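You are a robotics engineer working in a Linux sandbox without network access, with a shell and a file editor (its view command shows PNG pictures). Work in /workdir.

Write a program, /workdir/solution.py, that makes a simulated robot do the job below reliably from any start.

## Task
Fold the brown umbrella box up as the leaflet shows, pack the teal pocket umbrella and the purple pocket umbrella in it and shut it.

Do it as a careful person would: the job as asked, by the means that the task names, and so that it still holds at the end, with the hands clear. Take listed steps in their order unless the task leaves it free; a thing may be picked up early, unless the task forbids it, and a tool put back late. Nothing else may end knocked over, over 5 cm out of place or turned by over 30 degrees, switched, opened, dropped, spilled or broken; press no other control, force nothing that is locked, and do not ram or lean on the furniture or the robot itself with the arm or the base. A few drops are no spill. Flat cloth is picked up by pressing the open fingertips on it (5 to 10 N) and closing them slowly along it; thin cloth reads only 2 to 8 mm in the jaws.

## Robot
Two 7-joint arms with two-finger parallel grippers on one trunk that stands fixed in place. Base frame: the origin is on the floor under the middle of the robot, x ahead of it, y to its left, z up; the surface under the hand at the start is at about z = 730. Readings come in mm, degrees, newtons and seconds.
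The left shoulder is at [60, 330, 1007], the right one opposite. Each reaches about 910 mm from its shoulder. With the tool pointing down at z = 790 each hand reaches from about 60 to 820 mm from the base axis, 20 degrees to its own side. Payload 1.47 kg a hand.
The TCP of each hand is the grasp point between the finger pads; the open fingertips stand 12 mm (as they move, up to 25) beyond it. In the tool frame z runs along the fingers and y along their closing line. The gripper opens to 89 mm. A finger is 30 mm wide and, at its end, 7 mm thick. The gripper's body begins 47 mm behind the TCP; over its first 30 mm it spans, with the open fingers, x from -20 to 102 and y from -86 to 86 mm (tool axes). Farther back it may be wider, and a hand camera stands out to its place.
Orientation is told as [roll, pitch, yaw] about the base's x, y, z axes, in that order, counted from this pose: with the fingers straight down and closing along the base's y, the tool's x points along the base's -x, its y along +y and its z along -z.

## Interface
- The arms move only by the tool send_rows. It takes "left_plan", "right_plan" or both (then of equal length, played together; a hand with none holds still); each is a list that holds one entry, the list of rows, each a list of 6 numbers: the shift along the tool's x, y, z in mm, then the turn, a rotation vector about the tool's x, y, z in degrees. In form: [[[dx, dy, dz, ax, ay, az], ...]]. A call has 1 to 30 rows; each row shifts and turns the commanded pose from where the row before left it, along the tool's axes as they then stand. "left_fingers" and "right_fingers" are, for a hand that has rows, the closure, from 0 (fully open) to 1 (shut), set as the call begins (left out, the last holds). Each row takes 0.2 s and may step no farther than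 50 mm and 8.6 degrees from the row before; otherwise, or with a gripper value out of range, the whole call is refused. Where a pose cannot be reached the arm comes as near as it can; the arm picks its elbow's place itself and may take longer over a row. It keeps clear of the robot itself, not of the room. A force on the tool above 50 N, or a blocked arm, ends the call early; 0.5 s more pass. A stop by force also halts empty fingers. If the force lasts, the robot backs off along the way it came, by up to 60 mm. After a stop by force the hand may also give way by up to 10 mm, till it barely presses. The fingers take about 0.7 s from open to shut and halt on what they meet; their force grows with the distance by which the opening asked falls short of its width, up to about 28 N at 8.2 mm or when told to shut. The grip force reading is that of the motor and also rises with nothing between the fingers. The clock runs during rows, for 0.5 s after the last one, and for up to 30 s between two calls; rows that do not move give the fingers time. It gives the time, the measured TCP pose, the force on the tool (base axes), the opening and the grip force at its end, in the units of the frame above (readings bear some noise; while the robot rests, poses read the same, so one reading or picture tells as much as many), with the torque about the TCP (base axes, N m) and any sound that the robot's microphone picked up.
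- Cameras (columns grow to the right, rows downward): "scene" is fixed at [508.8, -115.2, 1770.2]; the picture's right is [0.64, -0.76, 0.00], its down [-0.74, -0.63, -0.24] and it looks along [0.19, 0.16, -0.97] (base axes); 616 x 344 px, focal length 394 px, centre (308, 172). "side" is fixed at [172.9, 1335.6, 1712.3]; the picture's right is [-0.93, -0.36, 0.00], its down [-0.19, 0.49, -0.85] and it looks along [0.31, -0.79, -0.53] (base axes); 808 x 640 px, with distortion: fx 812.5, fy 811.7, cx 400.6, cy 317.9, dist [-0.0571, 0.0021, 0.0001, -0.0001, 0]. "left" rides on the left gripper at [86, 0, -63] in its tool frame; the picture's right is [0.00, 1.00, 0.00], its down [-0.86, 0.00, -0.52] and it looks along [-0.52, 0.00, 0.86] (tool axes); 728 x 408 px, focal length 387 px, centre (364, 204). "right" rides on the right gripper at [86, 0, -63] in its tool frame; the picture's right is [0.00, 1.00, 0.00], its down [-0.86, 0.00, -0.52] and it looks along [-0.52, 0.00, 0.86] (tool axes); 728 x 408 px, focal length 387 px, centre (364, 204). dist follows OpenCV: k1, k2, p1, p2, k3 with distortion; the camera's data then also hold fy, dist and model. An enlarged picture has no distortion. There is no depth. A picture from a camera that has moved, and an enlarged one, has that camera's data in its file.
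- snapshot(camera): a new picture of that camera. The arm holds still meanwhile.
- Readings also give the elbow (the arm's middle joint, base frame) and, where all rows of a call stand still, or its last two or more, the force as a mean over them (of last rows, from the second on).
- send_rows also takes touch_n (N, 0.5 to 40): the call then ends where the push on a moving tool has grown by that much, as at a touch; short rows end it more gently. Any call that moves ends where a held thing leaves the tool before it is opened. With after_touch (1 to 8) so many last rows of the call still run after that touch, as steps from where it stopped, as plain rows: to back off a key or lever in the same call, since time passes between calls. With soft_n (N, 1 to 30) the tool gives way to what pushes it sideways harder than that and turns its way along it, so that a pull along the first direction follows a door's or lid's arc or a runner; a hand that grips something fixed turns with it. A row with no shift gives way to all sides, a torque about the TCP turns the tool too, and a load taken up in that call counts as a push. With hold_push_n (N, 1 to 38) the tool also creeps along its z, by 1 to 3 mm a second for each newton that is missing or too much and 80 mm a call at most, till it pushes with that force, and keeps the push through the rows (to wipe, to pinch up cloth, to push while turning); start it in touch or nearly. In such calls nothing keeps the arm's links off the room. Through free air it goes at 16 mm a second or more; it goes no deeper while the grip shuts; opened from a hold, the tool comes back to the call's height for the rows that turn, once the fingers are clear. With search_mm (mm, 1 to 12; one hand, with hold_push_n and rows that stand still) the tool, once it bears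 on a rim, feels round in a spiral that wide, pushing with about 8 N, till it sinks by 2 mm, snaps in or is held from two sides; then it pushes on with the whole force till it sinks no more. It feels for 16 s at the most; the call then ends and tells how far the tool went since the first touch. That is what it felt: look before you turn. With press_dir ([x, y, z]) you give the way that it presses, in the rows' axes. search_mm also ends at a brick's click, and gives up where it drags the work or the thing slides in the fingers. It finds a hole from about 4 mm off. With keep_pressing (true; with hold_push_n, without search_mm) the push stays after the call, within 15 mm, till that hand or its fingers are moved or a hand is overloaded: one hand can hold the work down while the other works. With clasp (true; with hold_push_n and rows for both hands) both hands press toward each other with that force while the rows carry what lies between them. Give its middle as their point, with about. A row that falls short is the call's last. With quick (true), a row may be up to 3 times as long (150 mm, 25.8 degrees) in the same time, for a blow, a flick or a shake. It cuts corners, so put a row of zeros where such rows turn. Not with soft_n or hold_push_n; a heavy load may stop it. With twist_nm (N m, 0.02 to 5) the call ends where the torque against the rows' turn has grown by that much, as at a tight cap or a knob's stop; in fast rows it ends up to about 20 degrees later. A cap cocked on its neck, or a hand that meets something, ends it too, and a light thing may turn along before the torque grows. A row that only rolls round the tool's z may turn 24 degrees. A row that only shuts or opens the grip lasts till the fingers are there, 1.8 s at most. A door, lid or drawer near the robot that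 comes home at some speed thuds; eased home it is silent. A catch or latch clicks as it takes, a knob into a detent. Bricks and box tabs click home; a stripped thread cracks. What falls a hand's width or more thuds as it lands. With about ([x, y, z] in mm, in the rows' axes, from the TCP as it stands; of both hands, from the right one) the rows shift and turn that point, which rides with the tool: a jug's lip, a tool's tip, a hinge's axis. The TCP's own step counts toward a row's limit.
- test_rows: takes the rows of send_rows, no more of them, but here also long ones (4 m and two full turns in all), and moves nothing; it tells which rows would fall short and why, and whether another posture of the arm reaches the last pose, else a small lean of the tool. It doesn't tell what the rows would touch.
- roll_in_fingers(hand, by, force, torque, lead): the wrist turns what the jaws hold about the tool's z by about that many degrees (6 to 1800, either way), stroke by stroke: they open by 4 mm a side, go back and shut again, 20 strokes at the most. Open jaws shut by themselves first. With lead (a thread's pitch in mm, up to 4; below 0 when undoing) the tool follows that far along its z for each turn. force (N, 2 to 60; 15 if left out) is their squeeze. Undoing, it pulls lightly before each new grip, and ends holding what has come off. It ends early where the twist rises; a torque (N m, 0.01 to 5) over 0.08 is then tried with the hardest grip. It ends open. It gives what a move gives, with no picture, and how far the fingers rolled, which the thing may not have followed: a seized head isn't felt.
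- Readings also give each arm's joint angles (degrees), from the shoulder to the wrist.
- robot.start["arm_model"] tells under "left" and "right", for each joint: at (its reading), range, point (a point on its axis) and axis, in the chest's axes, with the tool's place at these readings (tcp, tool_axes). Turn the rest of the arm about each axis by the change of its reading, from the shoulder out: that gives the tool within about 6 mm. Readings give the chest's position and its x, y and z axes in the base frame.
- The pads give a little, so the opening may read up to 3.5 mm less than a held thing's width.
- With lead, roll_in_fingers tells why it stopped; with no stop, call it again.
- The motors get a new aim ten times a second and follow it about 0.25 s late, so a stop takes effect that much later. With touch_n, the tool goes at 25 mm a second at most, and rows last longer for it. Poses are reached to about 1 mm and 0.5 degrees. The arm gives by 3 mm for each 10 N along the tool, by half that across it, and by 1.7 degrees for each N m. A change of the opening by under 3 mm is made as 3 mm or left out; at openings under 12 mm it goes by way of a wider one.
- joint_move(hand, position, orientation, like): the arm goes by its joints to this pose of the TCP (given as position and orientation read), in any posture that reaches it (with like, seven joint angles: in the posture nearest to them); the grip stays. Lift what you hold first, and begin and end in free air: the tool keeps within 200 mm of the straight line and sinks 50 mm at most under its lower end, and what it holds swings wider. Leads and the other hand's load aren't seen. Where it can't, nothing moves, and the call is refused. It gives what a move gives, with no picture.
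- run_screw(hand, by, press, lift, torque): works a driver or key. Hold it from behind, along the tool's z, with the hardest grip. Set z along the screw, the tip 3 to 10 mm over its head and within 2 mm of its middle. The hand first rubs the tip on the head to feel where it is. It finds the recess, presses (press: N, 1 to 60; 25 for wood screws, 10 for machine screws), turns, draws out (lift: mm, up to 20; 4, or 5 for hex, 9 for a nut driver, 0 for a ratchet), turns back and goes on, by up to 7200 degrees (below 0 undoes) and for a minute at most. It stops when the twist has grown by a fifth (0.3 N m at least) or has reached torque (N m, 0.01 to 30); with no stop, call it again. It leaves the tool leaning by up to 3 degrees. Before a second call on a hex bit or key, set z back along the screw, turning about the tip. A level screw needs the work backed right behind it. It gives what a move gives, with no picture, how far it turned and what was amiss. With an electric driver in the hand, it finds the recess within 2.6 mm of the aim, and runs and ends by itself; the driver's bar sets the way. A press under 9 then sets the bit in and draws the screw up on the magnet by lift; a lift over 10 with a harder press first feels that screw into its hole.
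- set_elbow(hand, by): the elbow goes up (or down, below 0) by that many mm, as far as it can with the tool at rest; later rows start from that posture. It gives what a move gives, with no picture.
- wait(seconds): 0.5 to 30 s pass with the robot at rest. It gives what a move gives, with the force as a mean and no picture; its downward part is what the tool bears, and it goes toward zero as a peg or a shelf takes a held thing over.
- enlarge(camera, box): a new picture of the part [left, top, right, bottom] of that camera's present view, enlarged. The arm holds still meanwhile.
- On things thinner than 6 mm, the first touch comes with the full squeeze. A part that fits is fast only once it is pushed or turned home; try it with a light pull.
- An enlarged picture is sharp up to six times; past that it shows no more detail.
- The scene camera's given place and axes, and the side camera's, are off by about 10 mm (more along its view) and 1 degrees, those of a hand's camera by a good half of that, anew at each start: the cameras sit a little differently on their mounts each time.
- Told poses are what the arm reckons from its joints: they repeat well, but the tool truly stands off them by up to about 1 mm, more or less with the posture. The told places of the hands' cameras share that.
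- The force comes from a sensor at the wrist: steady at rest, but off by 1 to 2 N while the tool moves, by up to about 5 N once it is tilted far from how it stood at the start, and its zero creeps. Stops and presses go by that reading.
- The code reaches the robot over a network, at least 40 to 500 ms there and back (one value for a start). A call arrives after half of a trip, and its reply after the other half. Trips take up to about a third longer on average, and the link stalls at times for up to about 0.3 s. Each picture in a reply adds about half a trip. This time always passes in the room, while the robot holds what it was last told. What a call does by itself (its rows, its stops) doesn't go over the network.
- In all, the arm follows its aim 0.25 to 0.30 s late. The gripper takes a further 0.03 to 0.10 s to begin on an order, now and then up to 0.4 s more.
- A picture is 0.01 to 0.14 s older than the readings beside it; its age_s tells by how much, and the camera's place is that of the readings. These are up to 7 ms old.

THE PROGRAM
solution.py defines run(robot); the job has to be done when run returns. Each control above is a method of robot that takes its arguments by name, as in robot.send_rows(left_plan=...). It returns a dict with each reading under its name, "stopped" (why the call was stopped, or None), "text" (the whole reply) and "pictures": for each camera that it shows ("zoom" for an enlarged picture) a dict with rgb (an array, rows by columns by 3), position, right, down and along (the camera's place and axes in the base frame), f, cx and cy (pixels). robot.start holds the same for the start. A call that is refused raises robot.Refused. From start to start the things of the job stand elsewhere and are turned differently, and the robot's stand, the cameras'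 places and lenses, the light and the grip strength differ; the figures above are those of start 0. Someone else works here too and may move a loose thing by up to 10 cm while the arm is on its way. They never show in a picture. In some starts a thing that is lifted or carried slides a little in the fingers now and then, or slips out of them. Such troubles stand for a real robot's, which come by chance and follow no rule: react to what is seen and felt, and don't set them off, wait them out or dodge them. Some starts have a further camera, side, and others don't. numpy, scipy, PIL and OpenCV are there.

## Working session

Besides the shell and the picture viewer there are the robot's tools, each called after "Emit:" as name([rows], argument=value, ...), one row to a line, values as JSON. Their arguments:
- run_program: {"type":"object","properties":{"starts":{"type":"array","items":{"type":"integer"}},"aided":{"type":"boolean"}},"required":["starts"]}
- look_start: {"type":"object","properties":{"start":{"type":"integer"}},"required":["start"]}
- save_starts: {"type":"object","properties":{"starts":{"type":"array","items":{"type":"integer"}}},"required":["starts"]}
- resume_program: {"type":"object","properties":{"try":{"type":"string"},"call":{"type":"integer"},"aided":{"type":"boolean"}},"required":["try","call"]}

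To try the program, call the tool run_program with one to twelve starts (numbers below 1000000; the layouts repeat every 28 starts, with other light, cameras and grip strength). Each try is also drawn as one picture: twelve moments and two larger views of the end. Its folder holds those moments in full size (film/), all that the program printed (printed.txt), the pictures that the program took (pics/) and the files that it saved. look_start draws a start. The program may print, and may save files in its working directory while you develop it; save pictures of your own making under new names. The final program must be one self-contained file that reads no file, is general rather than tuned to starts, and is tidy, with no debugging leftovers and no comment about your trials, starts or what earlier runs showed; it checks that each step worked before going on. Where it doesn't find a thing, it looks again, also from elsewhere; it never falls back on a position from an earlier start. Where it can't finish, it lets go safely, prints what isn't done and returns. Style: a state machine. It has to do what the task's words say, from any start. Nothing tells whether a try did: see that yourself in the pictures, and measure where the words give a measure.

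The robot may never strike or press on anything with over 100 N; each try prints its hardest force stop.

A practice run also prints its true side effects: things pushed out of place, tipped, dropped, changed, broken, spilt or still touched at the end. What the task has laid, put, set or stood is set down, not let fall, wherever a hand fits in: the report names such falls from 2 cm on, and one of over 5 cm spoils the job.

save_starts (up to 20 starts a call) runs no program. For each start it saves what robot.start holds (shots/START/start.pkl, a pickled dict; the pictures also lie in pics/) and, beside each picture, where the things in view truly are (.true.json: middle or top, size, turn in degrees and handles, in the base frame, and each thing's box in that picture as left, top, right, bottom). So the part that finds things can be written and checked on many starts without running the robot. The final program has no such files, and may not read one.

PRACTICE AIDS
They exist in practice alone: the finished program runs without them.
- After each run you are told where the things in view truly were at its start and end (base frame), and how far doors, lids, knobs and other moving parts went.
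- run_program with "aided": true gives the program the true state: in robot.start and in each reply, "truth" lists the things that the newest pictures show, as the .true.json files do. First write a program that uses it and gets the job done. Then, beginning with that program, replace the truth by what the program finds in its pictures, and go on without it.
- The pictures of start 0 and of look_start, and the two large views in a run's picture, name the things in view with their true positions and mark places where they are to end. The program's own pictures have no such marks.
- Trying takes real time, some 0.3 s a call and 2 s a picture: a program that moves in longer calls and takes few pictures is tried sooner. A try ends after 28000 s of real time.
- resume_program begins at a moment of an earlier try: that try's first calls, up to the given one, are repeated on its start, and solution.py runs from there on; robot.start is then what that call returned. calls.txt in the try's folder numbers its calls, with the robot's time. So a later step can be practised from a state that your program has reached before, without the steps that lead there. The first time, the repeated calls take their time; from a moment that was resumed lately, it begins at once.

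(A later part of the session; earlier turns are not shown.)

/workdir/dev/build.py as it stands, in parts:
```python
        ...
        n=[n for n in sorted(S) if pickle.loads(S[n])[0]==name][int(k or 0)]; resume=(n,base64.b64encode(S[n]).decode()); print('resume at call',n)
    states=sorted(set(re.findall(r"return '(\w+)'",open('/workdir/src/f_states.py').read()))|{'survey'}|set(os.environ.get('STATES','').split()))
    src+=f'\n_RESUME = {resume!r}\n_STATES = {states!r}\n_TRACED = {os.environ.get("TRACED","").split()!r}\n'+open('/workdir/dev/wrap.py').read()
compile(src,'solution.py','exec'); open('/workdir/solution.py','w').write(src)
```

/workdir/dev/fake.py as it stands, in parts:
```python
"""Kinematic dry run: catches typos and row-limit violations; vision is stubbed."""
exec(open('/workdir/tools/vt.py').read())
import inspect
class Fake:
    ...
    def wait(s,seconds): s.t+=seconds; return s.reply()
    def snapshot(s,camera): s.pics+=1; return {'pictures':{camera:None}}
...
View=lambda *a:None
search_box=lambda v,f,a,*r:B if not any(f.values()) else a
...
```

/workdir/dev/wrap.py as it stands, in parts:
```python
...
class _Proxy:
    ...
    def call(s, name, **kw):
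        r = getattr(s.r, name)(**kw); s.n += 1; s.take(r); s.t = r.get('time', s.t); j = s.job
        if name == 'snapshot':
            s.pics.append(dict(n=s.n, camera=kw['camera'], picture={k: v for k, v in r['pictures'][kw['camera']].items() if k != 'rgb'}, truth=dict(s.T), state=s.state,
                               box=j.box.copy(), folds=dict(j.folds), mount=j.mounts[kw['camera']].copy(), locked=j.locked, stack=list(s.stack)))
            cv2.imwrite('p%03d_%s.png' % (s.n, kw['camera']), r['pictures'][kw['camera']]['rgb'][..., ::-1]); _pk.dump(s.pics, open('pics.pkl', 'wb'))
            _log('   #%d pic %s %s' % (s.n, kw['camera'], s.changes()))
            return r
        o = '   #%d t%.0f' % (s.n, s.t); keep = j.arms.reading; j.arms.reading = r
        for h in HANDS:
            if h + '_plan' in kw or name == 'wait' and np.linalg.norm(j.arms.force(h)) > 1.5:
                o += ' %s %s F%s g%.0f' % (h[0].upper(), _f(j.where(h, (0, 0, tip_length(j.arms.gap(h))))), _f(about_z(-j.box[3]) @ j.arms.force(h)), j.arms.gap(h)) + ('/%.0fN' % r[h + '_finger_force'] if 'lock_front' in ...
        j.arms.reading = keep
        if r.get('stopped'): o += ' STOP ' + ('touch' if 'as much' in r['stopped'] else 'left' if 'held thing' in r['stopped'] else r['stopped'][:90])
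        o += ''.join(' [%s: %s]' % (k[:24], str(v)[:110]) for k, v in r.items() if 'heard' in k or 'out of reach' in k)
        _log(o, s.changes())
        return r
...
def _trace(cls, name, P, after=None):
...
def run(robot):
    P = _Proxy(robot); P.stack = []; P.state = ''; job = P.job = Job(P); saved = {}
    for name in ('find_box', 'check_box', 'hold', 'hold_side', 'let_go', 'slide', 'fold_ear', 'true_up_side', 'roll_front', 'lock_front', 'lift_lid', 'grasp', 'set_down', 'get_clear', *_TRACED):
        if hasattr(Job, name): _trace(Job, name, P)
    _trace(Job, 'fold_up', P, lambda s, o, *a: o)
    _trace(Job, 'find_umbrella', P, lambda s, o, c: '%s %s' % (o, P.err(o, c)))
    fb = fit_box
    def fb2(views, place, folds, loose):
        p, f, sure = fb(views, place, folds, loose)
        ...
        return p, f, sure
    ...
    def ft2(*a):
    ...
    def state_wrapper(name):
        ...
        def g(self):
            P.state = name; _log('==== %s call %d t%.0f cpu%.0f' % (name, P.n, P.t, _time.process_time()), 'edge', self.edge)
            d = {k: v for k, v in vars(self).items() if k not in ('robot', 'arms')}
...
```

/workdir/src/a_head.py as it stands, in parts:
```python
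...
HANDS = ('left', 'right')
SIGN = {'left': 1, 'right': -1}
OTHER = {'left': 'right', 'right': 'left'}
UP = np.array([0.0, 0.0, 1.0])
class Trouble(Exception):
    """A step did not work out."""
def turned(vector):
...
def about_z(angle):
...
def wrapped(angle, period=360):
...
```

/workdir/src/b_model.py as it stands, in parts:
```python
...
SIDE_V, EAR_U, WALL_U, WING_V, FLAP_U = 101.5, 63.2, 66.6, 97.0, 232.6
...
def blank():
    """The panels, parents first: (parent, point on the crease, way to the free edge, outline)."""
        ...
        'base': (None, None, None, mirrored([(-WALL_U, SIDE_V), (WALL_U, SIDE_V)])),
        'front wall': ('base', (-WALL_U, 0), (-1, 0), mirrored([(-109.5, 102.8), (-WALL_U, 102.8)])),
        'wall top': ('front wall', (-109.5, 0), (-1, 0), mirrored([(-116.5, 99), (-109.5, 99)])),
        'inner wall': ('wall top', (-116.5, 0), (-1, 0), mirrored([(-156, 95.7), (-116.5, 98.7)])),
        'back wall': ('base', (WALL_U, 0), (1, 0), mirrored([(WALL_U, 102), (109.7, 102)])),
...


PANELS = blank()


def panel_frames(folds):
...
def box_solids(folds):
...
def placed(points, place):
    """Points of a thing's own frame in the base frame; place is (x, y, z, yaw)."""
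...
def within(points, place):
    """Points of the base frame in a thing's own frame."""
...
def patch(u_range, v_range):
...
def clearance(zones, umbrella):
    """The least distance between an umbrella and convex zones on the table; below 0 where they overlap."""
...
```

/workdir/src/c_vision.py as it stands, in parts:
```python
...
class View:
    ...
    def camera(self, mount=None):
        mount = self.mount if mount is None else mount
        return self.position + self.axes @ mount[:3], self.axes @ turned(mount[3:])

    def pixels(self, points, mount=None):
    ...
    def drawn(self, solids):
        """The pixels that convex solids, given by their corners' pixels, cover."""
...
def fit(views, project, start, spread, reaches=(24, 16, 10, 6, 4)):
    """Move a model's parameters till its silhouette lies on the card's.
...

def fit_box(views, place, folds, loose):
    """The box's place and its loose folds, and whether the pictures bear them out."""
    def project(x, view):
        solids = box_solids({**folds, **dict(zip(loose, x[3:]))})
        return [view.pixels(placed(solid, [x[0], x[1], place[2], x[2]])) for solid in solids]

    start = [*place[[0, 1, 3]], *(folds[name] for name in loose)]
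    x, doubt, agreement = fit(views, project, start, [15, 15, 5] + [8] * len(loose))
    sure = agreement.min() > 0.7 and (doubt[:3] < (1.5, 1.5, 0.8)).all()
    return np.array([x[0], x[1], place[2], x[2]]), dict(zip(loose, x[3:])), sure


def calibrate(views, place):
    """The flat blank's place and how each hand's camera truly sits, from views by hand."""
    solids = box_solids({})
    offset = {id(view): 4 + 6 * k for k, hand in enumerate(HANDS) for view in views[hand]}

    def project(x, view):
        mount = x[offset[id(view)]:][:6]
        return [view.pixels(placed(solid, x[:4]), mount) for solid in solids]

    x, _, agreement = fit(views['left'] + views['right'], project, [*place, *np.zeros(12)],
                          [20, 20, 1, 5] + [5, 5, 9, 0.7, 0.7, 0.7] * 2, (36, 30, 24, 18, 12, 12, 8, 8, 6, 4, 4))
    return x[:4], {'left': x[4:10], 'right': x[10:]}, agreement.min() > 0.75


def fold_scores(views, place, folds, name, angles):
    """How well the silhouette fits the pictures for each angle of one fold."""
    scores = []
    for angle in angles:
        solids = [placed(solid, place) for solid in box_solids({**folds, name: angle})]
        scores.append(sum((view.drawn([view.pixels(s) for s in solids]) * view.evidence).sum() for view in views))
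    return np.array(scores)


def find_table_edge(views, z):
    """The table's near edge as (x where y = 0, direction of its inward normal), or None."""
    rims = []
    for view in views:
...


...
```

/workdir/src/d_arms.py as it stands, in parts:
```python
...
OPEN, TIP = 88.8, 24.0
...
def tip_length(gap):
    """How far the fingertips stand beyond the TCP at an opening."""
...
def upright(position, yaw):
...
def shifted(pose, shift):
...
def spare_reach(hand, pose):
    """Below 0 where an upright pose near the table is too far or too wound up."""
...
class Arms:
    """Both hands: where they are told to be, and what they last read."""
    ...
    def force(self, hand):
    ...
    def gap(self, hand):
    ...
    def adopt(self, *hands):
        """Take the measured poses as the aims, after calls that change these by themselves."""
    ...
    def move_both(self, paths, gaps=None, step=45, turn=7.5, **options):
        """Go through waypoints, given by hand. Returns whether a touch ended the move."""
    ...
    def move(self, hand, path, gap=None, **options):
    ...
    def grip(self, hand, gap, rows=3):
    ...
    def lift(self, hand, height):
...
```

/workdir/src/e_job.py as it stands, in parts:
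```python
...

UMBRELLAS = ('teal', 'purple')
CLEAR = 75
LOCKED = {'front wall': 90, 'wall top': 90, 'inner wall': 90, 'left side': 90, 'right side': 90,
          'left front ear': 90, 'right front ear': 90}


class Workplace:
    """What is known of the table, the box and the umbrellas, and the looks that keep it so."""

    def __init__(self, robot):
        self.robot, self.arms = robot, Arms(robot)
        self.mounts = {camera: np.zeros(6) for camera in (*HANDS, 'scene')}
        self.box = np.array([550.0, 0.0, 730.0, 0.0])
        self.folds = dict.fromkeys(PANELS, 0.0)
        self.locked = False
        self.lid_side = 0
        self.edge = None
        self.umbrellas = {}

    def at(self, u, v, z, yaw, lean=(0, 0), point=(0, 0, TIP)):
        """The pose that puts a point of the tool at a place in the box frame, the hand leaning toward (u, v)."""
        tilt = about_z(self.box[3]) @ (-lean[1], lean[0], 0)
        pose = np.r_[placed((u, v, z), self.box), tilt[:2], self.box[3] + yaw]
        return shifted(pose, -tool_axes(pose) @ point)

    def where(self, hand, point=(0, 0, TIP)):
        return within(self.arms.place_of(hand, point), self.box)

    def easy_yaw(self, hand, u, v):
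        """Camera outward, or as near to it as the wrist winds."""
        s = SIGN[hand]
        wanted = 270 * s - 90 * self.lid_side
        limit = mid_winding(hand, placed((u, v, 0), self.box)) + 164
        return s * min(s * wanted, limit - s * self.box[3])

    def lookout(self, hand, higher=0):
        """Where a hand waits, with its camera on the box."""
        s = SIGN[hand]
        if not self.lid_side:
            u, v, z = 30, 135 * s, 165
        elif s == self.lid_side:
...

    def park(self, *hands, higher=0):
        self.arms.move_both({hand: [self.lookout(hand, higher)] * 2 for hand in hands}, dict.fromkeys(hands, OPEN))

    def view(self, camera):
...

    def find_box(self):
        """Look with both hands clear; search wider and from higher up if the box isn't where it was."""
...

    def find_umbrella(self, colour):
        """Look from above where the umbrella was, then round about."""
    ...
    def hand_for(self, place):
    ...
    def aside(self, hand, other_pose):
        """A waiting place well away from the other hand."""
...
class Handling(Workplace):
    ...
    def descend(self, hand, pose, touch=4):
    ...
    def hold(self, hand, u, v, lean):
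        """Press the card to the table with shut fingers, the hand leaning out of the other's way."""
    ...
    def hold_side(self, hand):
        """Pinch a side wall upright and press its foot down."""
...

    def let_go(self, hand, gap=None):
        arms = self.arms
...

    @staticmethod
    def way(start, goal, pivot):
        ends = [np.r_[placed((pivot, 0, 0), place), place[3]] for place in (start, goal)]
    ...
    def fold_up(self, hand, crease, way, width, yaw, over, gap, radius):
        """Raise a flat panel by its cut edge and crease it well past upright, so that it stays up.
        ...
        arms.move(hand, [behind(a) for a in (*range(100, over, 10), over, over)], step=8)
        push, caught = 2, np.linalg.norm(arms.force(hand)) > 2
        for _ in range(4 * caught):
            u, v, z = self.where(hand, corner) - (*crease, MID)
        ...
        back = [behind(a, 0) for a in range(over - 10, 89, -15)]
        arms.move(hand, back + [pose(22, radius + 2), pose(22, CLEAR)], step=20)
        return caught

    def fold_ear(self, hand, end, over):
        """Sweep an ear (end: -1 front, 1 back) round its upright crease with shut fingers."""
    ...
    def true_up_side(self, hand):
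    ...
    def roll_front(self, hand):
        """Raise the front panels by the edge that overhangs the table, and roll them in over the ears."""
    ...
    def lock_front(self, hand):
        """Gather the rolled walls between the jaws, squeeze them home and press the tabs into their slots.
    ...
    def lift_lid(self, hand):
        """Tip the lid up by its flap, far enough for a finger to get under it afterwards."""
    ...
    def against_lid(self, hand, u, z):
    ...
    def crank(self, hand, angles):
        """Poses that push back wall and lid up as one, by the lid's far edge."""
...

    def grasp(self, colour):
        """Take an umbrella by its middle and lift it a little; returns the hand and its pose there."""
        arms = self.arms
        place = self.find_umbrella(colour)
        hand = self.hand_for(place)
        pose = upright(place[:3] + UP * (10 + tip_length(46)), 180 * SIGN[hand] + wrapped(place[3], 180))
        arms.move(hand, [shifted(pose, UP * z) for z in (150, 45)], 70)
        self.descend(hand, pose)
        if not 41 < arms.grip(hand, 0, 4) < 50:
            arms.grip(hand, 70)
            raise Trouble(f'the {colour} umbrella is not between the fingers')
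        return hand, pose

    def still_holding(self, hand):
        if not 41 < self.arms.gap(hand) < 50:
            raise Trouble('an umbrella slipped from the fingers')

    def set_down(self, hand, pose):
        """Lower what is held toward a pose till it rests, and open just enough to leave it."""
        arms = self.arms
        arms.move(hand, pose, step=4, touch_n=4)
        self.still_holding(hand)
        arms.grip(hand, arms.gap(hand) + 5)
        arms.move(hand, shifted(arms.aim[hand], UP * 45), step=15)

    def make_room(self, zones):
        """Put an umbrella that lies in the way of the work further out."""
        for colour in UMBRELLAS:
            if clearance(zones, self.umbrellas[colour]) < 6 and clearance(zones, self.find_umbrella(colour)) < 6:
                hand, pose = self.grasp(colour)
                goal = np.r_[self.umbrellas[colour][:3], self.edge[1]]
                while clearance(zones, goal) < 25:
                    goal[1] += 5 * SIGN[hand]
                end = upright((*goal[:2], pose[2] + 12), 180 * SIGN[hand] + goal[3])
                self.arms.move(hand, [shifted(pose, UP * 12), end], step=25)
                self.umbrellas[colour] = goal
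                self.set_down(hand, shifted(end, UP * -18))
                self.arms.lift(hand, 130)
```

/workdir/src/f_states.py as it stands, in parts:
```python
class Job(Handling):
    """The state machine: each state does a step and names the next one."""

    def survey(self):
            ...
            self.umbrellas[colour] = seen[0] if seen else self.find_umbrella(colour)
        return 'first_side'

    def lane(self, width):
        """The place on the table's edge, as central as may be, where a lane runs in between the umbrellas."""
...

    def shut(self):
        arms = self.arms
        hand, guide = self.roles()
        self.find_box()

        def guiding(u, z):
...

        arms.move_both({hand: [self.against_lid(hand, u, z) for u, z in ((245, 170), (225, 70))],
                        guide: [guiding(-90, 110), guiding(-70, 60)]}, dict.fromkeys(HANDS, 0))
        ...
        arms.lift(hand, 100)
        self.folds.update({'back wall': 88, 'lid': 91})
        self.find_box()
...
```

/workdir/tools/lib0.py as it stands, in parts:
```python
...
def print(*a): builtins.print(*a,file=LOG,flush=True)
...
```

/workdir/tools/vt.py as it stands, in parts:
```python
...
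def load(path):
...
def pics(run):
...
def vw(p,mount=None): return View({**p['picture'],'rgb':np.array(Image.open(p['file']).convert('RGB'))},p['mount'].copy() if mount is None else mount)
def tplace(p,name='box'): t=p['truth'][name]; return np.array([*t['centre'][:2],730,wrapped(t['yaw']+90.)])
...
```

```bash
cd /workdir; python3 - <<'E'
p='src/c_vision.py'; s=open(p).read()
s=s.replace('''        mount = self.mount if mount is None else mount
        return self.position + self.axes @ mount[:3], self.axes @ turned(mount[3:])
''','''        """The true place and axes. A mount is the camera's shift and turn on the hand, then the arm's on the table."""
        mount = self.mount if mount is None else mount
        position = self.position + self.axes @ mount[:3] + (*mount[6:8], 0)
        return position, turned([*mount[8:], 0]) @ self.axes @ turned(mount[3:6])
''')
a=s.index('def fit_box'); b=s.index('def find_table_edge')
s=s[:a]+'''def fit_box(views, place, folds, loose):
    """The box's place and folds, and whether the pictures bear them out."""
    def project(x, view):
        solids = box_solids({**folds, **dict(zip(loose, x[3:]))})
        return [view.pixels(placed(solid, [x[0], x[1], place[2], x[2]])) for solid in solids]

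    start = [*place[[0, 1, 3]], *(folds[name] for name in loose)]
    x, doubt, agreement = fit(views, project, start, [15, 15, 5] + [8] * len(loose))
    sure = agreement.min() > 0.7 and (doubt[:3] < (1.5, 1.5, 0.8)).all()
    return np.array([x[0], x[1], place[2], x[2]]), {**folds, **dict(zip(loose, x[3:]))}, sure


def better_folds(views, place, folds, rivals):
    """The rival set of folds whose silhouette fits clearly better than the given one, if there is one."""
    def score(change):
        solids = placed(np.vstack(box_solids({**folds, **change})), place)
        return sum((view.drawn(np.split(view.pixels(solids), SPLITS)) * view.evidence).sum() for view in views)

    best = max(rivals, key=score, default={})
    return best if score(best) > score({}) + 500 else None


def calibrate(views, place):
    """The flat blank's place and how each hand's camera truly sits, from views by hand."""
    solids = box_solids({})
    offset = {id(view): 4 + 10 * k for k, hand in enumerate(HANDS) for view in views[hand]}

    def project(x, view):
        mount = x[offset[id(view)]:][:10]
        return [view.pixels(placed(solid, x[:4]), mount) for solid in solids]

    spread = [20, 20, 1, 5] + [5, 5, 9, 0.7, 0.7, 0.7, 0.7, 0.7, 0.2, 0.2] * 2
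    x, _, agreement = fit(views['left'] + views['right'], project, [*place, *np.zeros(20)], spread,
                          (36, 30, 24, 18, 12, 12, 8, 8, 6, 4, 4))
    return x[:4], {'left': x[4:14], 'right': x[14:]}, agreement.min() > 0.6 and agreement.mean() > 0.85


'''+s[b:]
open(p,'w').write(s)
p='src/b_model.py'; s=open(p).read()
s=s.replace("PANELS = blank()\n","PANELS = blank()\nSPLITS = np.cumsum([2 * len(panel[3]) for panel in PANELS.values()])[:-1]\n")
open(p,'w').write(s)
E
cat > /tmp/t9.py <<'E'
exec(open('/workdir/tools/vt.py').read())
import time
r='031_start14'
P=pics(r); V={h:[vw(p,np.zeros(10)) for p in P[:8] if p['camera']==h] for h in HANDS}; T=tplace(P[0])
x,m,ok=calibrate(V,T); print(x-T,ok)
def tf(p): return {k:float(p['truth'][k]['now']) if k in p['truth'] and 'now' in p['truth'][k] else p['truth'].get(k.replace('lid ',''),{}).get('now',0) for k in PANELS}
print(list(P[0]['truth']))
for a,b in zip(P[8:],P[9:]):
    if b['n']==a['n']+1 and 'find_box' in a['stack'] and 'find_box' in b['stack']:
        views=[vw(p,m[p['camera']]) for p in (a,b)]; folds=tf(a); loose=[k for k in folds if abs(folds[k])>10 and not (a['locked'] and k in LOCKED)]
        place,folds,sure=fit_box(views,tplace(a),folds,loose)
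        def score(change):
            solids = placed(np.vstack(box_solids({**folds, **change})), place)
            return sum((view.drawn(np.split(view.pixels(solids), SPLITS)) * view.evidence).sum() for view in views)
        s0=score({}); print(a['n'],a['state'],sure); t=time.time()
        for k in loose:
            if k.startswith('right') : continue
            print('   %-16s %3.0f'%(k,folds[k]),' '.join('%5.0f'%(score({k:x})-s0) for x in range(0,121,15)))
        if a['locked']: print('   rolled',score({'front wall':52,'wall top':57,'inner wall':34})-s0)
print(time.time()-t)
E
python3 /tmp/t9.py | awk 'NR<4 || /^[0-9]/ || NR>12' | cut -c1-260 | head -70
```

```text
[ 0.04 -0.24  0.33 -0.12] True
['box', 'teal', 'inside', 'purple', 'left wing', 'left back ear', 'right back ear', 'right side', 'left side', 'lid', 'right wing', 'flap', 'back wall', 'right front ear', 'left front ear', 'box leaflet', 'inner wall', 'wall top', 'front wall']
14 first_side True
17 first_side True
37 to_edge True
46 second_side True
66 ears True
86 ears True
106 front True
   left side         86 -18239 -14684 -10649 -7006 -2377  -769  -114 -1614 -3444
   left front ear    76 -1038  -935  -822  -672  -364   -13  -290  -631  -640
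   left back ear     90 -1875 -1694 -1406 -1045  -685  -329     0  -100  -102
140 wings True
   left back ear     89 -1794 -1604 -1301  -938  -585  -274     1   -88   -92
   rolled -15246.5
160 wings True
   left back ear     90 -1800 -1601 -1284  -942  -589  -273     5   -87   -90
   left wing         84 -6780 -5824 -4555 -2916  -893  -170   -35  -283  -616
   rolled -15244.0
184 turn True
   left back ear     90 -1845 -1626 -1332  -951  -614  -291     3   -95  -100
   left wing         84 -6977 -5960 -4671 -3041  -947  -176   -39  -376  -701
   rolled -15217.484
187 turn True
   left back ear     90 -1840 -1624 -1315  -961  -584  -281     1   -99  -103
   left wing         85 -6805 -5844 -4541 -2951  -950  -183    18  -232  -584
   rolled -15279.203
196 flap True
   left back ear     90 -1058  -542  -228  -153   -99   -47     0   -26   -69
   left wing         86 -1153 -1164 -1114  -975  -733  -326  -456 -2493 -3302
   rolled -7357.203
217 back_wall True
   flap              88 -14272 -13577 -11633 -8580 -4592  -290     0    38   106
   left back ear     90 -1115  -567  -237  -161  -100   -50     0   -24   -63
   left wing         86 -1205 -1241 -1167 -1030  -763  -356  -402 -2408 -3250
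   rolled -7147.75
239 pack True
   back wall         45 -60419 -52680 -33007   -52 -13523 -16651 -17681 -19078 -27337
   flap              89 -3760 -3437 -2798 -1217  -199  -191    12  -730 -1835
   left back ear     90  -566  -204   -42   -32   -12    -4     0    -3   -14
   left wing         84  -719  -729  -686  -566  -374  -120   -82  -836  -892
   rolled -7065.1484
0.08312273025512695
```

```bash
cd /workdir; cp -r src /tmp/src_old; python3 - <<'E'
p='src/e_job.py'; s=open(p).read()
a=s.index("UMBRELLAS = ("); b=s.index("    def at(self")
s=s[:a]+'''UMBRELLAS = ('teal', 'purple')
CLEAR = 75
ROLLED = {'front wall': 52, 'wall top': 58, 'inner wall': 35}
LOCKED = {'front wall': 90, 'wall top': 90, 'inner wall': 90, 'left side': 90, 'right side': 90,
          'left front ear': 90, 'right front ear': 90}


def is_locked(folds):
    return folds['front wall'] > 85


def loose(folds):
    return [name for name, angle in folds.items() if angle and not (is_locked(folds) and name in LOCKED)]


class Workplace:
    """What is known of the table, the box and the umbrellas, and the looks that keep it so."""

    def __init__(self, robot):
        self.robot, self.arms = robot, Arms(robot)
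        self.mounts = {camera: np.zeros(10) for camera in (*HANDS, 'scene')}
        self.box = np.array([550.0, 0.0, 730.0, 0.0])
        self.folds, self.rivals = dict.fromkeys(PANELS, 0.0), []
        self.edge = None
        self.umbrellas, self.packed = {}, set()
        self.load = None

    @property
    def lid_side(self):
        """1 or -1 once the box is turned with its lid to the left or right, else 0."""
        turn = self.box[3] - self.edge[1]
        return int(np.sign(turn)) if is_locked(self.folds) and abs(turn) > 50 else 0

    def expect(self, folds):
        """Note what a step should bring about, and what the next look may find instead."""
        self.rivals = [{name: self.folds[name] + share * (angle - self.folds[name]) for name, angle in folds.items()}
                       for share in np.linspace(0, 1, 6)]
        self.rivals += [{name: angle} for name in folds for angle in range(0, 91, 15)]
        self.folds = {**self.folds, **folds}

'''+s[b:]
a=s.index("    def park(self"); b=s.index("    def find_umbrella(self")
s=s[:a]+'''    def park(self, higher=0):
        self.arms.move_both({hand: [self.lookout(hand, higher)] * 2 for hand in HANDS}, dict.fromkeys(HANDS, OPEN))

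    def view(self, camera):
        return View(self.robot.snapshot(camera=camera)['pictures'][camera], self.mounts[camera])

    def refit(self, views, place):
        """Fit the box from a rough place on, and keep the result if the pictures bear it out."""
        folds = self.folds
        for _ in range(4):
            place, folds, sure = fit_box(views, place, folds, loose(folds))
            better = better_folds(views, place, folds, self.rivals)
            if not better:
                break
            folds = {**folds, **better}
        if sure:
            self.box, self.folds = place, folds
        return sure

    def find_box(self):
        """Look with both hands clear; search wider and from higher up if the box isn't where it was."""
        for higher in (0, 110, 0, 60, 160, 0):
            before = self.box
            self.park(higher)
            views = [self.view(hand) for hand in HANDS]
            found = self.refit(views, before) or self.refit(views, search_box(views, self.folds, before, 150, 45))
            if found and not higher and np.abs(self.box - before).max() < 25:
                return
        raise Trouble('the box was not found')

    def check_box(self, hand):
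        """One more look by the free hand, just before it sets to work."""
        place, _, sure = fit_box([self.view(hand)], self.box, self.folds, loose(self.folds))
        if not sure or np.abs(place - self.box).max() > 10:
            raise Trouble('the box is not where it was')
        self.box = place

'''+s[b:]
a=s.index("    def let_go(self"); b=s.index("    @staticmethod\n    def way")
s=s[:a]+'''    def let_go(self, hand):
        """Release a pinched wall, or stop pressing, and rise."""
        arms = self.arms
        arms.adopt(hand)
        if 1 < arms.gap(hand) < 30:
            arms.grip(hand, arms.gap(hand) + 30, 2)
        arms.lift(hand, max(CLEAR + 20 - self.where(hand)[2], 30))
        arms.adopt(hand)

    def slide(self, hand, grip, yaw, goal, pivot, widths):
        """Pinch a standing wall at grip (u, v, z) and slide the box to a goal; the point at u = pivot goes straight."""
        arms = self.arms
        arms.move(hand, [self.at(*grip[:2], z, yaw) for z in (CLEAR + 25, 60)], 40)
        self.descend(hand, self.at(*grip, yaw))
        if not widths[0] < arms.grip(hand, 0, 4) < widths[1]:
            raise Trouble('the wall is not between the fingers')
        path = [upright(placed(grip, place) + UP * TIP, place[3] + yaw) for place in self.way(self.box, goal, pivot)]
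        try:
            arms.move(hand, path + path[-1:], step=25)
        finally:
            pose = arms.pose(hand)
            self.box = np.r_[(pose[:3] - about_z(pose[5] - yaw) @ grip)[:2], self.box[2], pose[5] - yaw]
        self.let_go(hand)

'''+s[b:]
s=s.replace('''        push, caught = 2, np.linalg.norm(arms.force(hand)) > 2
        for _ in range(4 * caught):''','''        push = 2
        for _ in range(4 if np.linalg.norm(arms.force(hand)) > 2 else 0):''')
s=s.replace('''pose(22, CLEAR)], step=20)
        return caught
''','''pose(22, CLEAR)], step=20)
''')
a=s.index("    def grasp(self")
s=s[:a]+'''    def grasp(self, colour):
        """Take an umbrella by its middle; returns the hand that holds it."""
        arms = self.arms
        place = self.find_umbrella(colour)
        hand = self.hand_for(place)
        pose = upright(place[:3] + UP * (10 + tip_length(46)), 180 * SIGN[hand] + wrapped(place[3], 180))
        arms.move(hand, [shifted(pose, UP * z) for z in (150, 45)], 70)
        self.descend(hand, pose)
        if not 41 < arms.grip(hand, 0, 4) < 50:
            arms.grip(hand, 70)
            raise Trouble(f'the {colour} umbrella is not between the fingers')
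        self.load = hand, pose
        return hand

    def still_holding(self):
        if not 41 < self.arms.gap(self.load[0]) < 50:
            self.load = None
            raise Trouble('an umbrella slipped from the fingers')

    def carry(self, end, height=None):
        """Take the load across to above a pose, by default just clear of the box on that hand's side."""
        arms, hand = self.arms, self.load[0]
        if height is None:
            height = np.vstack(box_solids(self.folds))[:, 2].max() + 30 if SIGN[hand] == self.lid_side else 72
        path = [np.r_[pose[:2], self.box[2] + height + tip_length(46), pose[3:]] for pose in (arms.aim[hand], end, end)]
        arms.move_both({hand: path, OTHER[hand]: self.aside(OTHER[hand], end)}, step=35)
        self.still_holding()

    def set_down(self, pose):
        """Lower the load toward a pose till it rests, and open just enough to leave it."""
        arms, hand = self.arms, self.load[0]
        arms.move(hand, pose, step=4, touch_n=4)
        self.still_holding()
        self.load = None
        arms.grip(hand, arms.gap(hand) + 5)
        arms.move(hand, shifted(arms.aim[hand], UP * 45), step=15)
        arms.lift(hand, 130)

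    def get_clear(self):
        """After trouble: put a load back where it was taken, and raise both hands."""
        self.arms.adopt(*HANDS)
        for _ in range(3):
            try:
                if self.load:
                    self.still_holding()
                    self.carry(self.load[1])
                    self.set_down(shifted(self.load[1], UP * -8))
                for hand in sorted(HANDS, key=self.arms.gap):
                    self.let_go(hand)
                return
            except (Trouble, self.robot.Refused):
                self.arms.adopt(*HANDS)
'''
open(p,'w').write(s)

p='src/f_states.py'; s=open(p).read()
a=s.index("    def lane(self"); b=s.index("    def shut(self")
head=s[:a].replace("return 'first_side'","return 'inspect'").replace('''    """The state machine: each state does a step and names the next one."""
''','''    """The state machine. After every step, inspect sees what has come of it and names the next state."""

    def __init__(self, robot):
        super().__init__(robot)
        self.places = {}
        self.step, self.part, self.goal, self.zones = 'survey', None, None, []
        self.unsettled = False
''')
mid='''    def next_step(self):
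        """The first step of the leaflet that is still to do, and the side or the umbrella that it is about."""
        folds = self.folds

        def lagging(least, *panels):
            return [hand for hand in HANDS if min(folds[f'{hand} {panel}'] for panel in panels) < least]

        if not is_locked(folds):
            if folds['wall top'] > 30:
                return 'lock', 'left'
            if lagging(70, 'side'):
                return 'side', max(lagging(70, 'side'), key=self.ease)
            if lagging(62, 'front ear', 'back ear'):
                return 'ears', lagging(62, 'front ear', 'back ear')[0]
            return 'front', 'left'
        if folds['back wall'] < 28:
            if folds['back wall'] < 8 and lagging(70, 'wing'):
                return 'wing', lagging(70, 'wing')[0]
            return 'flap' if folds['back wall'] < 8 and folds['flap'] < 70 else 'back_wall', None
        waiting = [colour for colour in UMBRELLAS if colour not in self.packed]
        if waiting:
            return 'pack', max(waiting, key=lambda colour: within(self.umbrellas[colour][:3], self.box)[0])
        return 'shut' if min(folds['back wall'], folds['lid']) < 82 else 'done', None

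    def ease(self, hand):
        """How well a hand gets at its side of the blank."""
        s = SIGN[hand]
        reach = min(spare_reach(hand, self.at(0, v * s, 0, 273 * s)) for v in (90, 172))
        zone = placed(patch((-45, 45), (0, 186 * s)), self.box)
        return min(reach, 0), min(6, *(clearance([zone], place) for place in self.umbrellas.values())), reach

    def lane(self, width):
        """The place on the table's edge, as central as may be, where a lane runs in between the umbrellas."""
        x, yaw = self.edge

        def merit(place):
            room = min(clearance([placed(patch((0, 420), (-1, 1)), place)], u) for u in self.umbrellas.values())
            return min(room, width / 2), -abs(place[1])

        return max((np.array([x - y * np.tan(np.radians(yaw)), y, self.box[2], yaw]) for y in range(-110, 111, 2)), key=merit)

    def station(self):
        """Where the box has to be for the step, and the room that the hands need round it.

        It is folded with its front panels over the table's edge, then turned so that a hand reaches round the lid.
        """
        if self.step == 'side' and self.folds[OTHER[self.part] + ' side'] < 70:
            return self.box, patch((-45, 45), (0, 186 * SIGN[self.part]))
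        if self.step in ('side', 'ears', 'front', 'lock', 'wing'):
            if 'folding' not in self.places:
                lane = self.lane(400)
                self.places['folding'] = np.r_[placed((np.clip(495 - lane[0], 85, 120), 0, 0), lane), lane[3]]
            return self.places['folding'], patch((-120, 225), (-183, 183))
        if 'packing' not in self.places:
            lane = self.lane(440)
            side = 1 if lane[1] >= 0 else -1
            self.places['packing'] = np.r_[placed((118, -112 * side, 0), lane), lane[3] + 90 * side]
        return self.places['packing'], patch((-86, 310), (-60, 60))

    def inspect(self):
        self.find_box()
        if self.unsettled or self.next_step()[0] == 'flap' and 'packing' not in self.places:
            self.look_for_umbrellas()
            self.unsettled = False
            return 'inspect'
        self.step, self.part = self.next_step()
        if self.step == 'done':
            return 'done'
        self.goal, room = self.station()
        astray = np.linalg.norm((self.box - self.goal)[:2]) > 22 or abs(self.box[3] - self.goal[3]) > 7
        self.zones = [] if self.step in ('pack', 'shut') else [placed(room, self.goal if astray else self.box)]
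        if astray:
            self.zones += [placed(np.vstack(box_solids(self.folds)), place) for place in self.way(self.box, self.goal, self.pivot())]
        return 'clear_way' if self.in_the_way() else 'bring' if astray else self.step

    def look_for_umbrellas(self):
        for colour in UMBRELLAS:
            self.find_umbrella(colour)
        if self.next_step()[0] == 'flap':
            self.step = 'flap'
            self.station()

    def pivot(self):
        return 100 if is_locked(self.folds) else 50

    def in_the_way(self):
        return [colour for colour in UMBRELLAS
                if self.zones and colour not in self.packed and clearance(self.zones, self.umbrellas[colour]) < 4]

    def clear_way(self):
        """Put an umbrella that lies in the way of the work further out."""
        colour = self.in_the_way()[0]
        self.find_umbrella(colour)
        if colour in self.in_the_way():
            hand = self.grasp(colour)
            goal = np.r_[self.umbrellas[colour][:3], self.edge[1]]
            while clearance(self.zones, goal) < 25:
                goal[1] += 5 * SIGN[hand]
            end = upright((*goal[:2], self.load[1][2] - 8), 180 * SIGN[hand] + goal[3])
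            self.carry(end, 22)
            self.set_down(end)
            self.umbrellas[colour] = goal
        return 'inspect'

    def bring(self):
        """Slide the box to its station by a wall that stands."""
        if is_locked(self.folds):
            hand = 'right' if self.box[3] + self.goal[3] > 0 else 'left'
            self.slide(hand, (-63, 0, 33 if self.packed else 17), 270 * SIGN[hand], self.goal, self.pivot(), (7, 14))
        else:
            hand = max(HANDS, key=lambda h: (self.folds[h + ' side'] > 70, self.ease(h)[2]))
            self.slide(hand, (0, 103 * SIGN[hand], 17), 180 * SIGN[hand], self.goal, self.pivot(), (1, 6))
        return 'inspect'

    def side(self):
        hand, s = self.part, SIGN[self.part]
        self.hold(OTHER[hand], 0, -45 * s, (0, -20 * s))
        self.check_box(hand)
        self.expect({hand + ' side': 83})
        self.fold_up(hand, (0, SIDE_V * s), (0, s), 43, 270 * s, 142, 50, 35)
        self.let_go(OTHER[hand])
        return 'inspect'

    def ears(self):
        hand, s = self.part, SIGN[self.part]
        self.hold(OTHER[hand], 0, -30 * s, (0, -20 * s))
        self.check_box(hand)
        front, back = (self.folds[f'{hand} {ear} ear'] for ear in ('front', 'back'))
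        self.expect({hand + ' front ear': 77, hand + ' back ear': 89})
        if front < 62:
            self.fold_ear(hand, -1, 135)
        if back < 62:
            self.fold_ear(hand, 1, 157)
        self.true_up_side(hand)
        self.let_go(OTHER[hand])
        return 'inspect'

    def front(self):
        hand = self.part
        self.hold_side(OTHER[hand])
        self.check_box(hand)
        self.expect(ROLLED)
        self.roll_front(hand)
        self.let_go(OTHER[hand])
        return 'inspect'

    def lock(self):
        hand = self.part
        self.hold_side(OTHER[hand])
        self.check_box(hand)
        self.expect(LOCKED)
        self.lock_front(hand)
        self.let_go(OTHER[hand])
        return 'inspect'

    def wing(self):
        hand, s = self.part, SIGN[self.part]
        self.hold(OTHER[hand], 175, -35 * s, (0, -20 * s))
        self.check_box(hand)
        self.expect({hand + ' wing': 82})
        self.fold_up(hand, (182, WING_V * s), (0, s), 34, 270 * s, 142, 40, 26)
        self.let_go(OTHER[hand])
        return 'inspect'

    def roles(self):
        """The hand on the lid's side and the one on the tray's."""
        return HANDS[::self.lid_side]

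    def flap(self):
        hand, holder = self.roles()
        self.arms.move(hand, self.at(300, 0, 165, 180 * self.lid_side))
        self.hold(holder, 160, 0, (-20, 0))
        self.check_box(hand)
        self.expect({'flap': 88})
        self.fold_up(hand, (FLAP_U, 0), (1, 0), 34.5, 180 * self.lid_side, 150, 50, 27)
        self.let_go(holder)
        return 'inspect'

    def back_wall(self):
        hand, holder = self.roles()
        self.hold(holder, -20, 0, (-25, 0))
        self.check_box(hand)
        lying = self.folds['back wall'] < 8
        self.expect({'back wall': 43, 'lid': 5})
        if lying:
            self.lift_lid(hand)
        self.arms.move(hand, [self.against_lid(hand, u, z) for u, z in ((250, 130), (246, 40))], 0)
        self.descend(hand, self.against_lid(hand, 244, 12))
        self.arms.move(hand, self.crank(hand, (12, 16, *range(20, 91, 5))) + [self.against_lid(hand, 35, 145)] * 2, step=17)
        self.arms.wait(4)
        self.arms.move(hand, [self.against_lid(hand, u, z) for u, z in ((70, 147), (120, 150), (170, 165), (200, 195))], step=25)
        self.let_go(holder)
        return 'inspect'

    def pack(self):
        """Lay an umbrella across the tray: the first along the back wall, the second before it."""
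        colour = self.part
        entry, depth, rest = (-16, 30, -23) if self.packed else (28, 18, 41)
        hand = self.grasp(colour)

        def inside(u, z):
            return self.at(u, 0, z, 180 * SIGN[hand] - 90 * self.lid_side, point=(0, 0, tip_length(46)))

        self.view(hand)
        self.carry(inside(entry, 0))
        self.view(hand)
        self.arms.move(hand, inside(entry, 66), step=35)
        self.descend(hand, inside(entry, depth))
        self.arms.move(hand, [inside(rest, depth)] * 2, step=6)
        self.set_down(inside(rest, 0))
        self.umbrellas[colour] = np.r_[placed((rest, 0, 0), self.box), self.box[3] + 90]
        self.find_umbrella(colour)
        self.packed.add(colour)
        return 'inspect'

'''
tail=s[b:]
tail=tail.replace('''        hand, guide = self.roles()
        self.find_box()
''','''        hand, guide = self.roles()
''').replace('''        arms.move_both({hand: [self.against_lid(hand, u, z) for u, z in ((245, 170)''','''        self.expect({'back wall': 88, 'lid': 91})
        arms.move_both({hand: [self.against_lid(hand, u, z) for u, z in ((245, 170)''')
a=tail.index("        self.folds.update({'back wall': 88")
tail=tail[:a]+'''        return 'inspect'

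    def work(self, state='survey'):
        tries = Counter()
        while state != 'done':
            tries[state, self.step, self.part] += 1
            if tries[state, self.step, self.part] > (12 if state == 'inspect' else 4):
                print(f'Not done: the step "{self.step}" did not work out, nor were the steps after it taken.')
                return
            try:
                state = getattr(self, state)()
            except (Trouble, self.robot.Refused) as trouble:
                print(f'{state}: {trouble}')
                self.get_clear()
                self.unsettled = state != 'survey'
                state = 'inspect' if self.unsettled else state


def run(robot):
    Job(robot).work()
'''
open(p,'w').write(head+mid+tail)
p='dev/wrap.py'; s=open(p).read()
s=s.replace("locked=j.locked, ","").replace("    _trace(Job, 'fold_up', P, lambda s, o, *a: o)\n","").replace("'grasp', 'set_down',","'grasp', 'set_down', 'carry', 'fold_up',")
s=s.replace("'edge', self.edge)","self.part if name != 'inspect' else '')")
open(p,'w').write(s)
p='dev/build.py'; s=open(p).read()
s=s.replace("|{'survey'}|","|set('survey inspect clear_way bring side ears front lock wing flap back_wall pack shut'.split())|")
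open(p,'w').write(s)
E
cat dev/fake.py
```

```text
"""Kinematic dry run: catches typos and row-limit violations; vision is stubbed."""
exec(open('/workdir/tools/vt.py').read())
import inspect
class Fake:
    class Refused(Exception): pass
    def __init__(s):
        s.P={'left':(np.array([424.,186,1010]),DOWN.copy()),'right':(np.array([441.,-141,1021]),DOWN.copy())}; s.g={h:88.8 for h in HANDS}; s.w={h:0. for h in HANDS}; s.t=0; s.n=0; s.pics=0
        s.start=s.reply(); s.start['pictures']={k:None for k in('left','right','scene')}
    def reply(s,stopped=None):
        r={'stopped':stopped,'time':s.t,'heard':'click, click'}
        for h,(p,R) in s.P.items():
            r[h+'_position']=list(p); r[h+'_orientation']=list(Rotation.from_matrix(R@DOWN).as_euler('xyz',degrees=True)); r[h+'_ft_force']=[0,3.,12.]; r[h+'_finger_gap']=s.g[h]; r[h+'_torque']=[0,0,0]; r[h+'_joint angles']=[0]*6+[SIGN[h]*s.w[h]-mid_winding(h,p)]
        return r
    def send_rows(s,**k):
        s.n+=1; names=[f.function for f in inspect.stack()]
        for h in HANDS:
            if h+'_fingers' in k:
                s.g[h]=(1-k[h+'_fingers'])*88.8
                if s.g[h]==0 and 'grip' in names: s.g[h]=45.6 if 'grasp' in names else 9.8 if 'turn' in names or 'lock_front' in names else 2.7
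        L=[len(k[h+'_plan'][0]) for h in HANDS if h+'_plan' in k]; assert len(set(L))==1 and 1<=L[0]<=30,L
        for i in range(L[0]):
            s.t+=.2
            for h in HANDS:
                if h+'_plan' in k:
                    row=np.array(k[h+'_plan'][0][i]); assert np.linalg.norm(row[:3])<=50 and np.linalg.norm(row[3:])<=8.6,row
                    p,R=s.P[h]; s.P[h]=(p+R@row[:3],R@turned(row[3:])); s.w[h]+=(R@row[3:])[2]
                    if k.get('touch_n') and 'descend' not in names and (s.P[h][0]+s.P[h][1]@[0,0,24])[2]<(741 if 'set_down' in names else 735): s.t+=.5; return s.reply(f"stopped in row {i+1}: the commanded pose now lies on the row's line")
        s.t+=.6; return s.reply()
    def wait(s,seconds): s.t+=seconds; return s.reply()
    def snapshot(s,camera): s.pics+=1; return {'pictures':{camera:None}}
i=int(sys.argv[1]); T={}
for f in glob.glob(f'/workdir/shots/{i}/pics/*.true.json'):
    for t in json.load(open(f))['things']: T[t['name']]=t
pl=lambda t:np.array([*t['centre'][:2],730,t['yaw']+90.]); B=pl(T['brown umbrella box'])
View=lambda *a:None
search_box=lambda v,f,a,*r:B if not any(f.values()) else a
calibrate=lambda v,p:(B,{h:np.zeros(6) for h in HANDS},True)
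fit_box=lambda v,p,f,l:(p,{},True)
find_table_edge=lambda *a:np.array([B[0]-180,0.])
find_umbrella=lambda v,c,*z:job.umbrellas.get(c,pl(T[c+' pocket umbrella']))
if os.path.exists('/workdir/dev/fake_extra.py'): exec(open('/workdir/dev/fake_extra.py').read())
R=Fake(); job=Job(R); worst={}
mb=Arms.move_both
def mb2(s,paths,*a,**k):
    for h,p in paths.items():
        for q in np.reshape(p,(-1,6)):
            m=spare_reach(h,q)
            if m<0: fn=[f.function for f in inspect.stack()][1:]; key=(h,*[x for x in fn if x not in('move','work','<module>','mb2')]); worst[key]=min(worst.get(key,0),round(m))
    return mb(s,paths,*a,**k)
Arms.move_both=mb2
gr=Job.grasp; moved=[]
def gr2(s,c,*a):
    if 'make_room' in [f.function for f in inspect.stack()]: moved.append((c,inspect.stack()[2].function))
    return gr(s,c,*a)
Job.grasp=gr2
job.work(); print(i,'t %.0f calls %d pics %d'%(R.t,R.n,R.pics),getattr(job,'first',''),job.lid_side,moved,worst)
```

```bash
cd /workdir; python3 - <<'E'
p='src/f_states.py'; s=open(p).read()
s=s.replace('''        if self.unsettled or self.next_step()[0] == 'flap' and 'packing' not in self.places:
            self.look_for_umbrellas()
            self.unsettled = False
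            return 'inspect'
''','')
a=s.index("    def look_for_umbrellas"); b=s.index("    def pivot")
s=s[:a]+'''    def look_round(self):
        for colour in UMBRELLAS:
            if colour not in self.packed:
                self.find_umbrella(colour)
        return 'inspect'

'''+s[b:]
s=s.replace("        self.unsettled = False\n","")
s=s.replace('''                self.unsettled = state != 'survey'
                state = 'inspect' if self.unsettled else state
''','''                state = 'survey' if state == 'survey' else 'look_round'
''')
s=s.replace('''142, 40, 26)
        self.let_go(OTHER[hand])
        return 'inspect'
''','''142, 40, 26)
        self.let_go(OTHER[hand])
        return 'look_round' if hand == 'right' else 'inspect'
''')
s=s.replace("(12 if state == 'inspect' else 4)","(12 if state in ('inspect', 'look_round') else 4)")
open(p,'w').write(s)
p='dev/build.py'; s=open(p).read()
s=s.replace("survey inspect","survey inspect look_round")
open(p,'w').write(s)
p='dev/fake.py'; s=open(p).read()
s=s.replace("9.8 if 'turn' in names or","9.8 if 'bring' in names and is_locked(job.folds) or").replace("np.zeros(6) for h","np.zeros(10) for h").replace("(p,{},True)","(p,f,True)\nbetter_folds=lambda *a:None")
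s=s.replace("if 'make_room' in [f.function for f in inspect.stack()]: moved.append((c,inspect.stack()[2].function))","if 'clear_way' in [f.function for f in inspect.stack()]: moved.append((c,job.step))")
open(p,'w').write(s)
E
time (for i in 0 3 11 21; do python3 dev/fake.py $i; done)
```

```text
0 t 523 calls 229 pics 60  1 [] {}
3 t 523 calls 229 pics 60  -1 [] {}
11 t 523 calls 229 pics 60  -1 [] {('left', 'fold_up', 'wing'): -1, ('left', 'hold', 'wing'): -19, ('left', 'feel_floor', 'hold', 'wing'): -19, ('left', 'press', 'hold', 'wing'): -19, ('left', 'lift', 'let_go', 'wing'): -17}
21 t 543 calls 240 pics 64  1 [('purple', 'flap')] {}
real	0m9.830s
user	0m9.844s
sys	0m0.452s
```

```bash
cd /workdir; python3 dev/build.py dev
```

```text
(no output)
```

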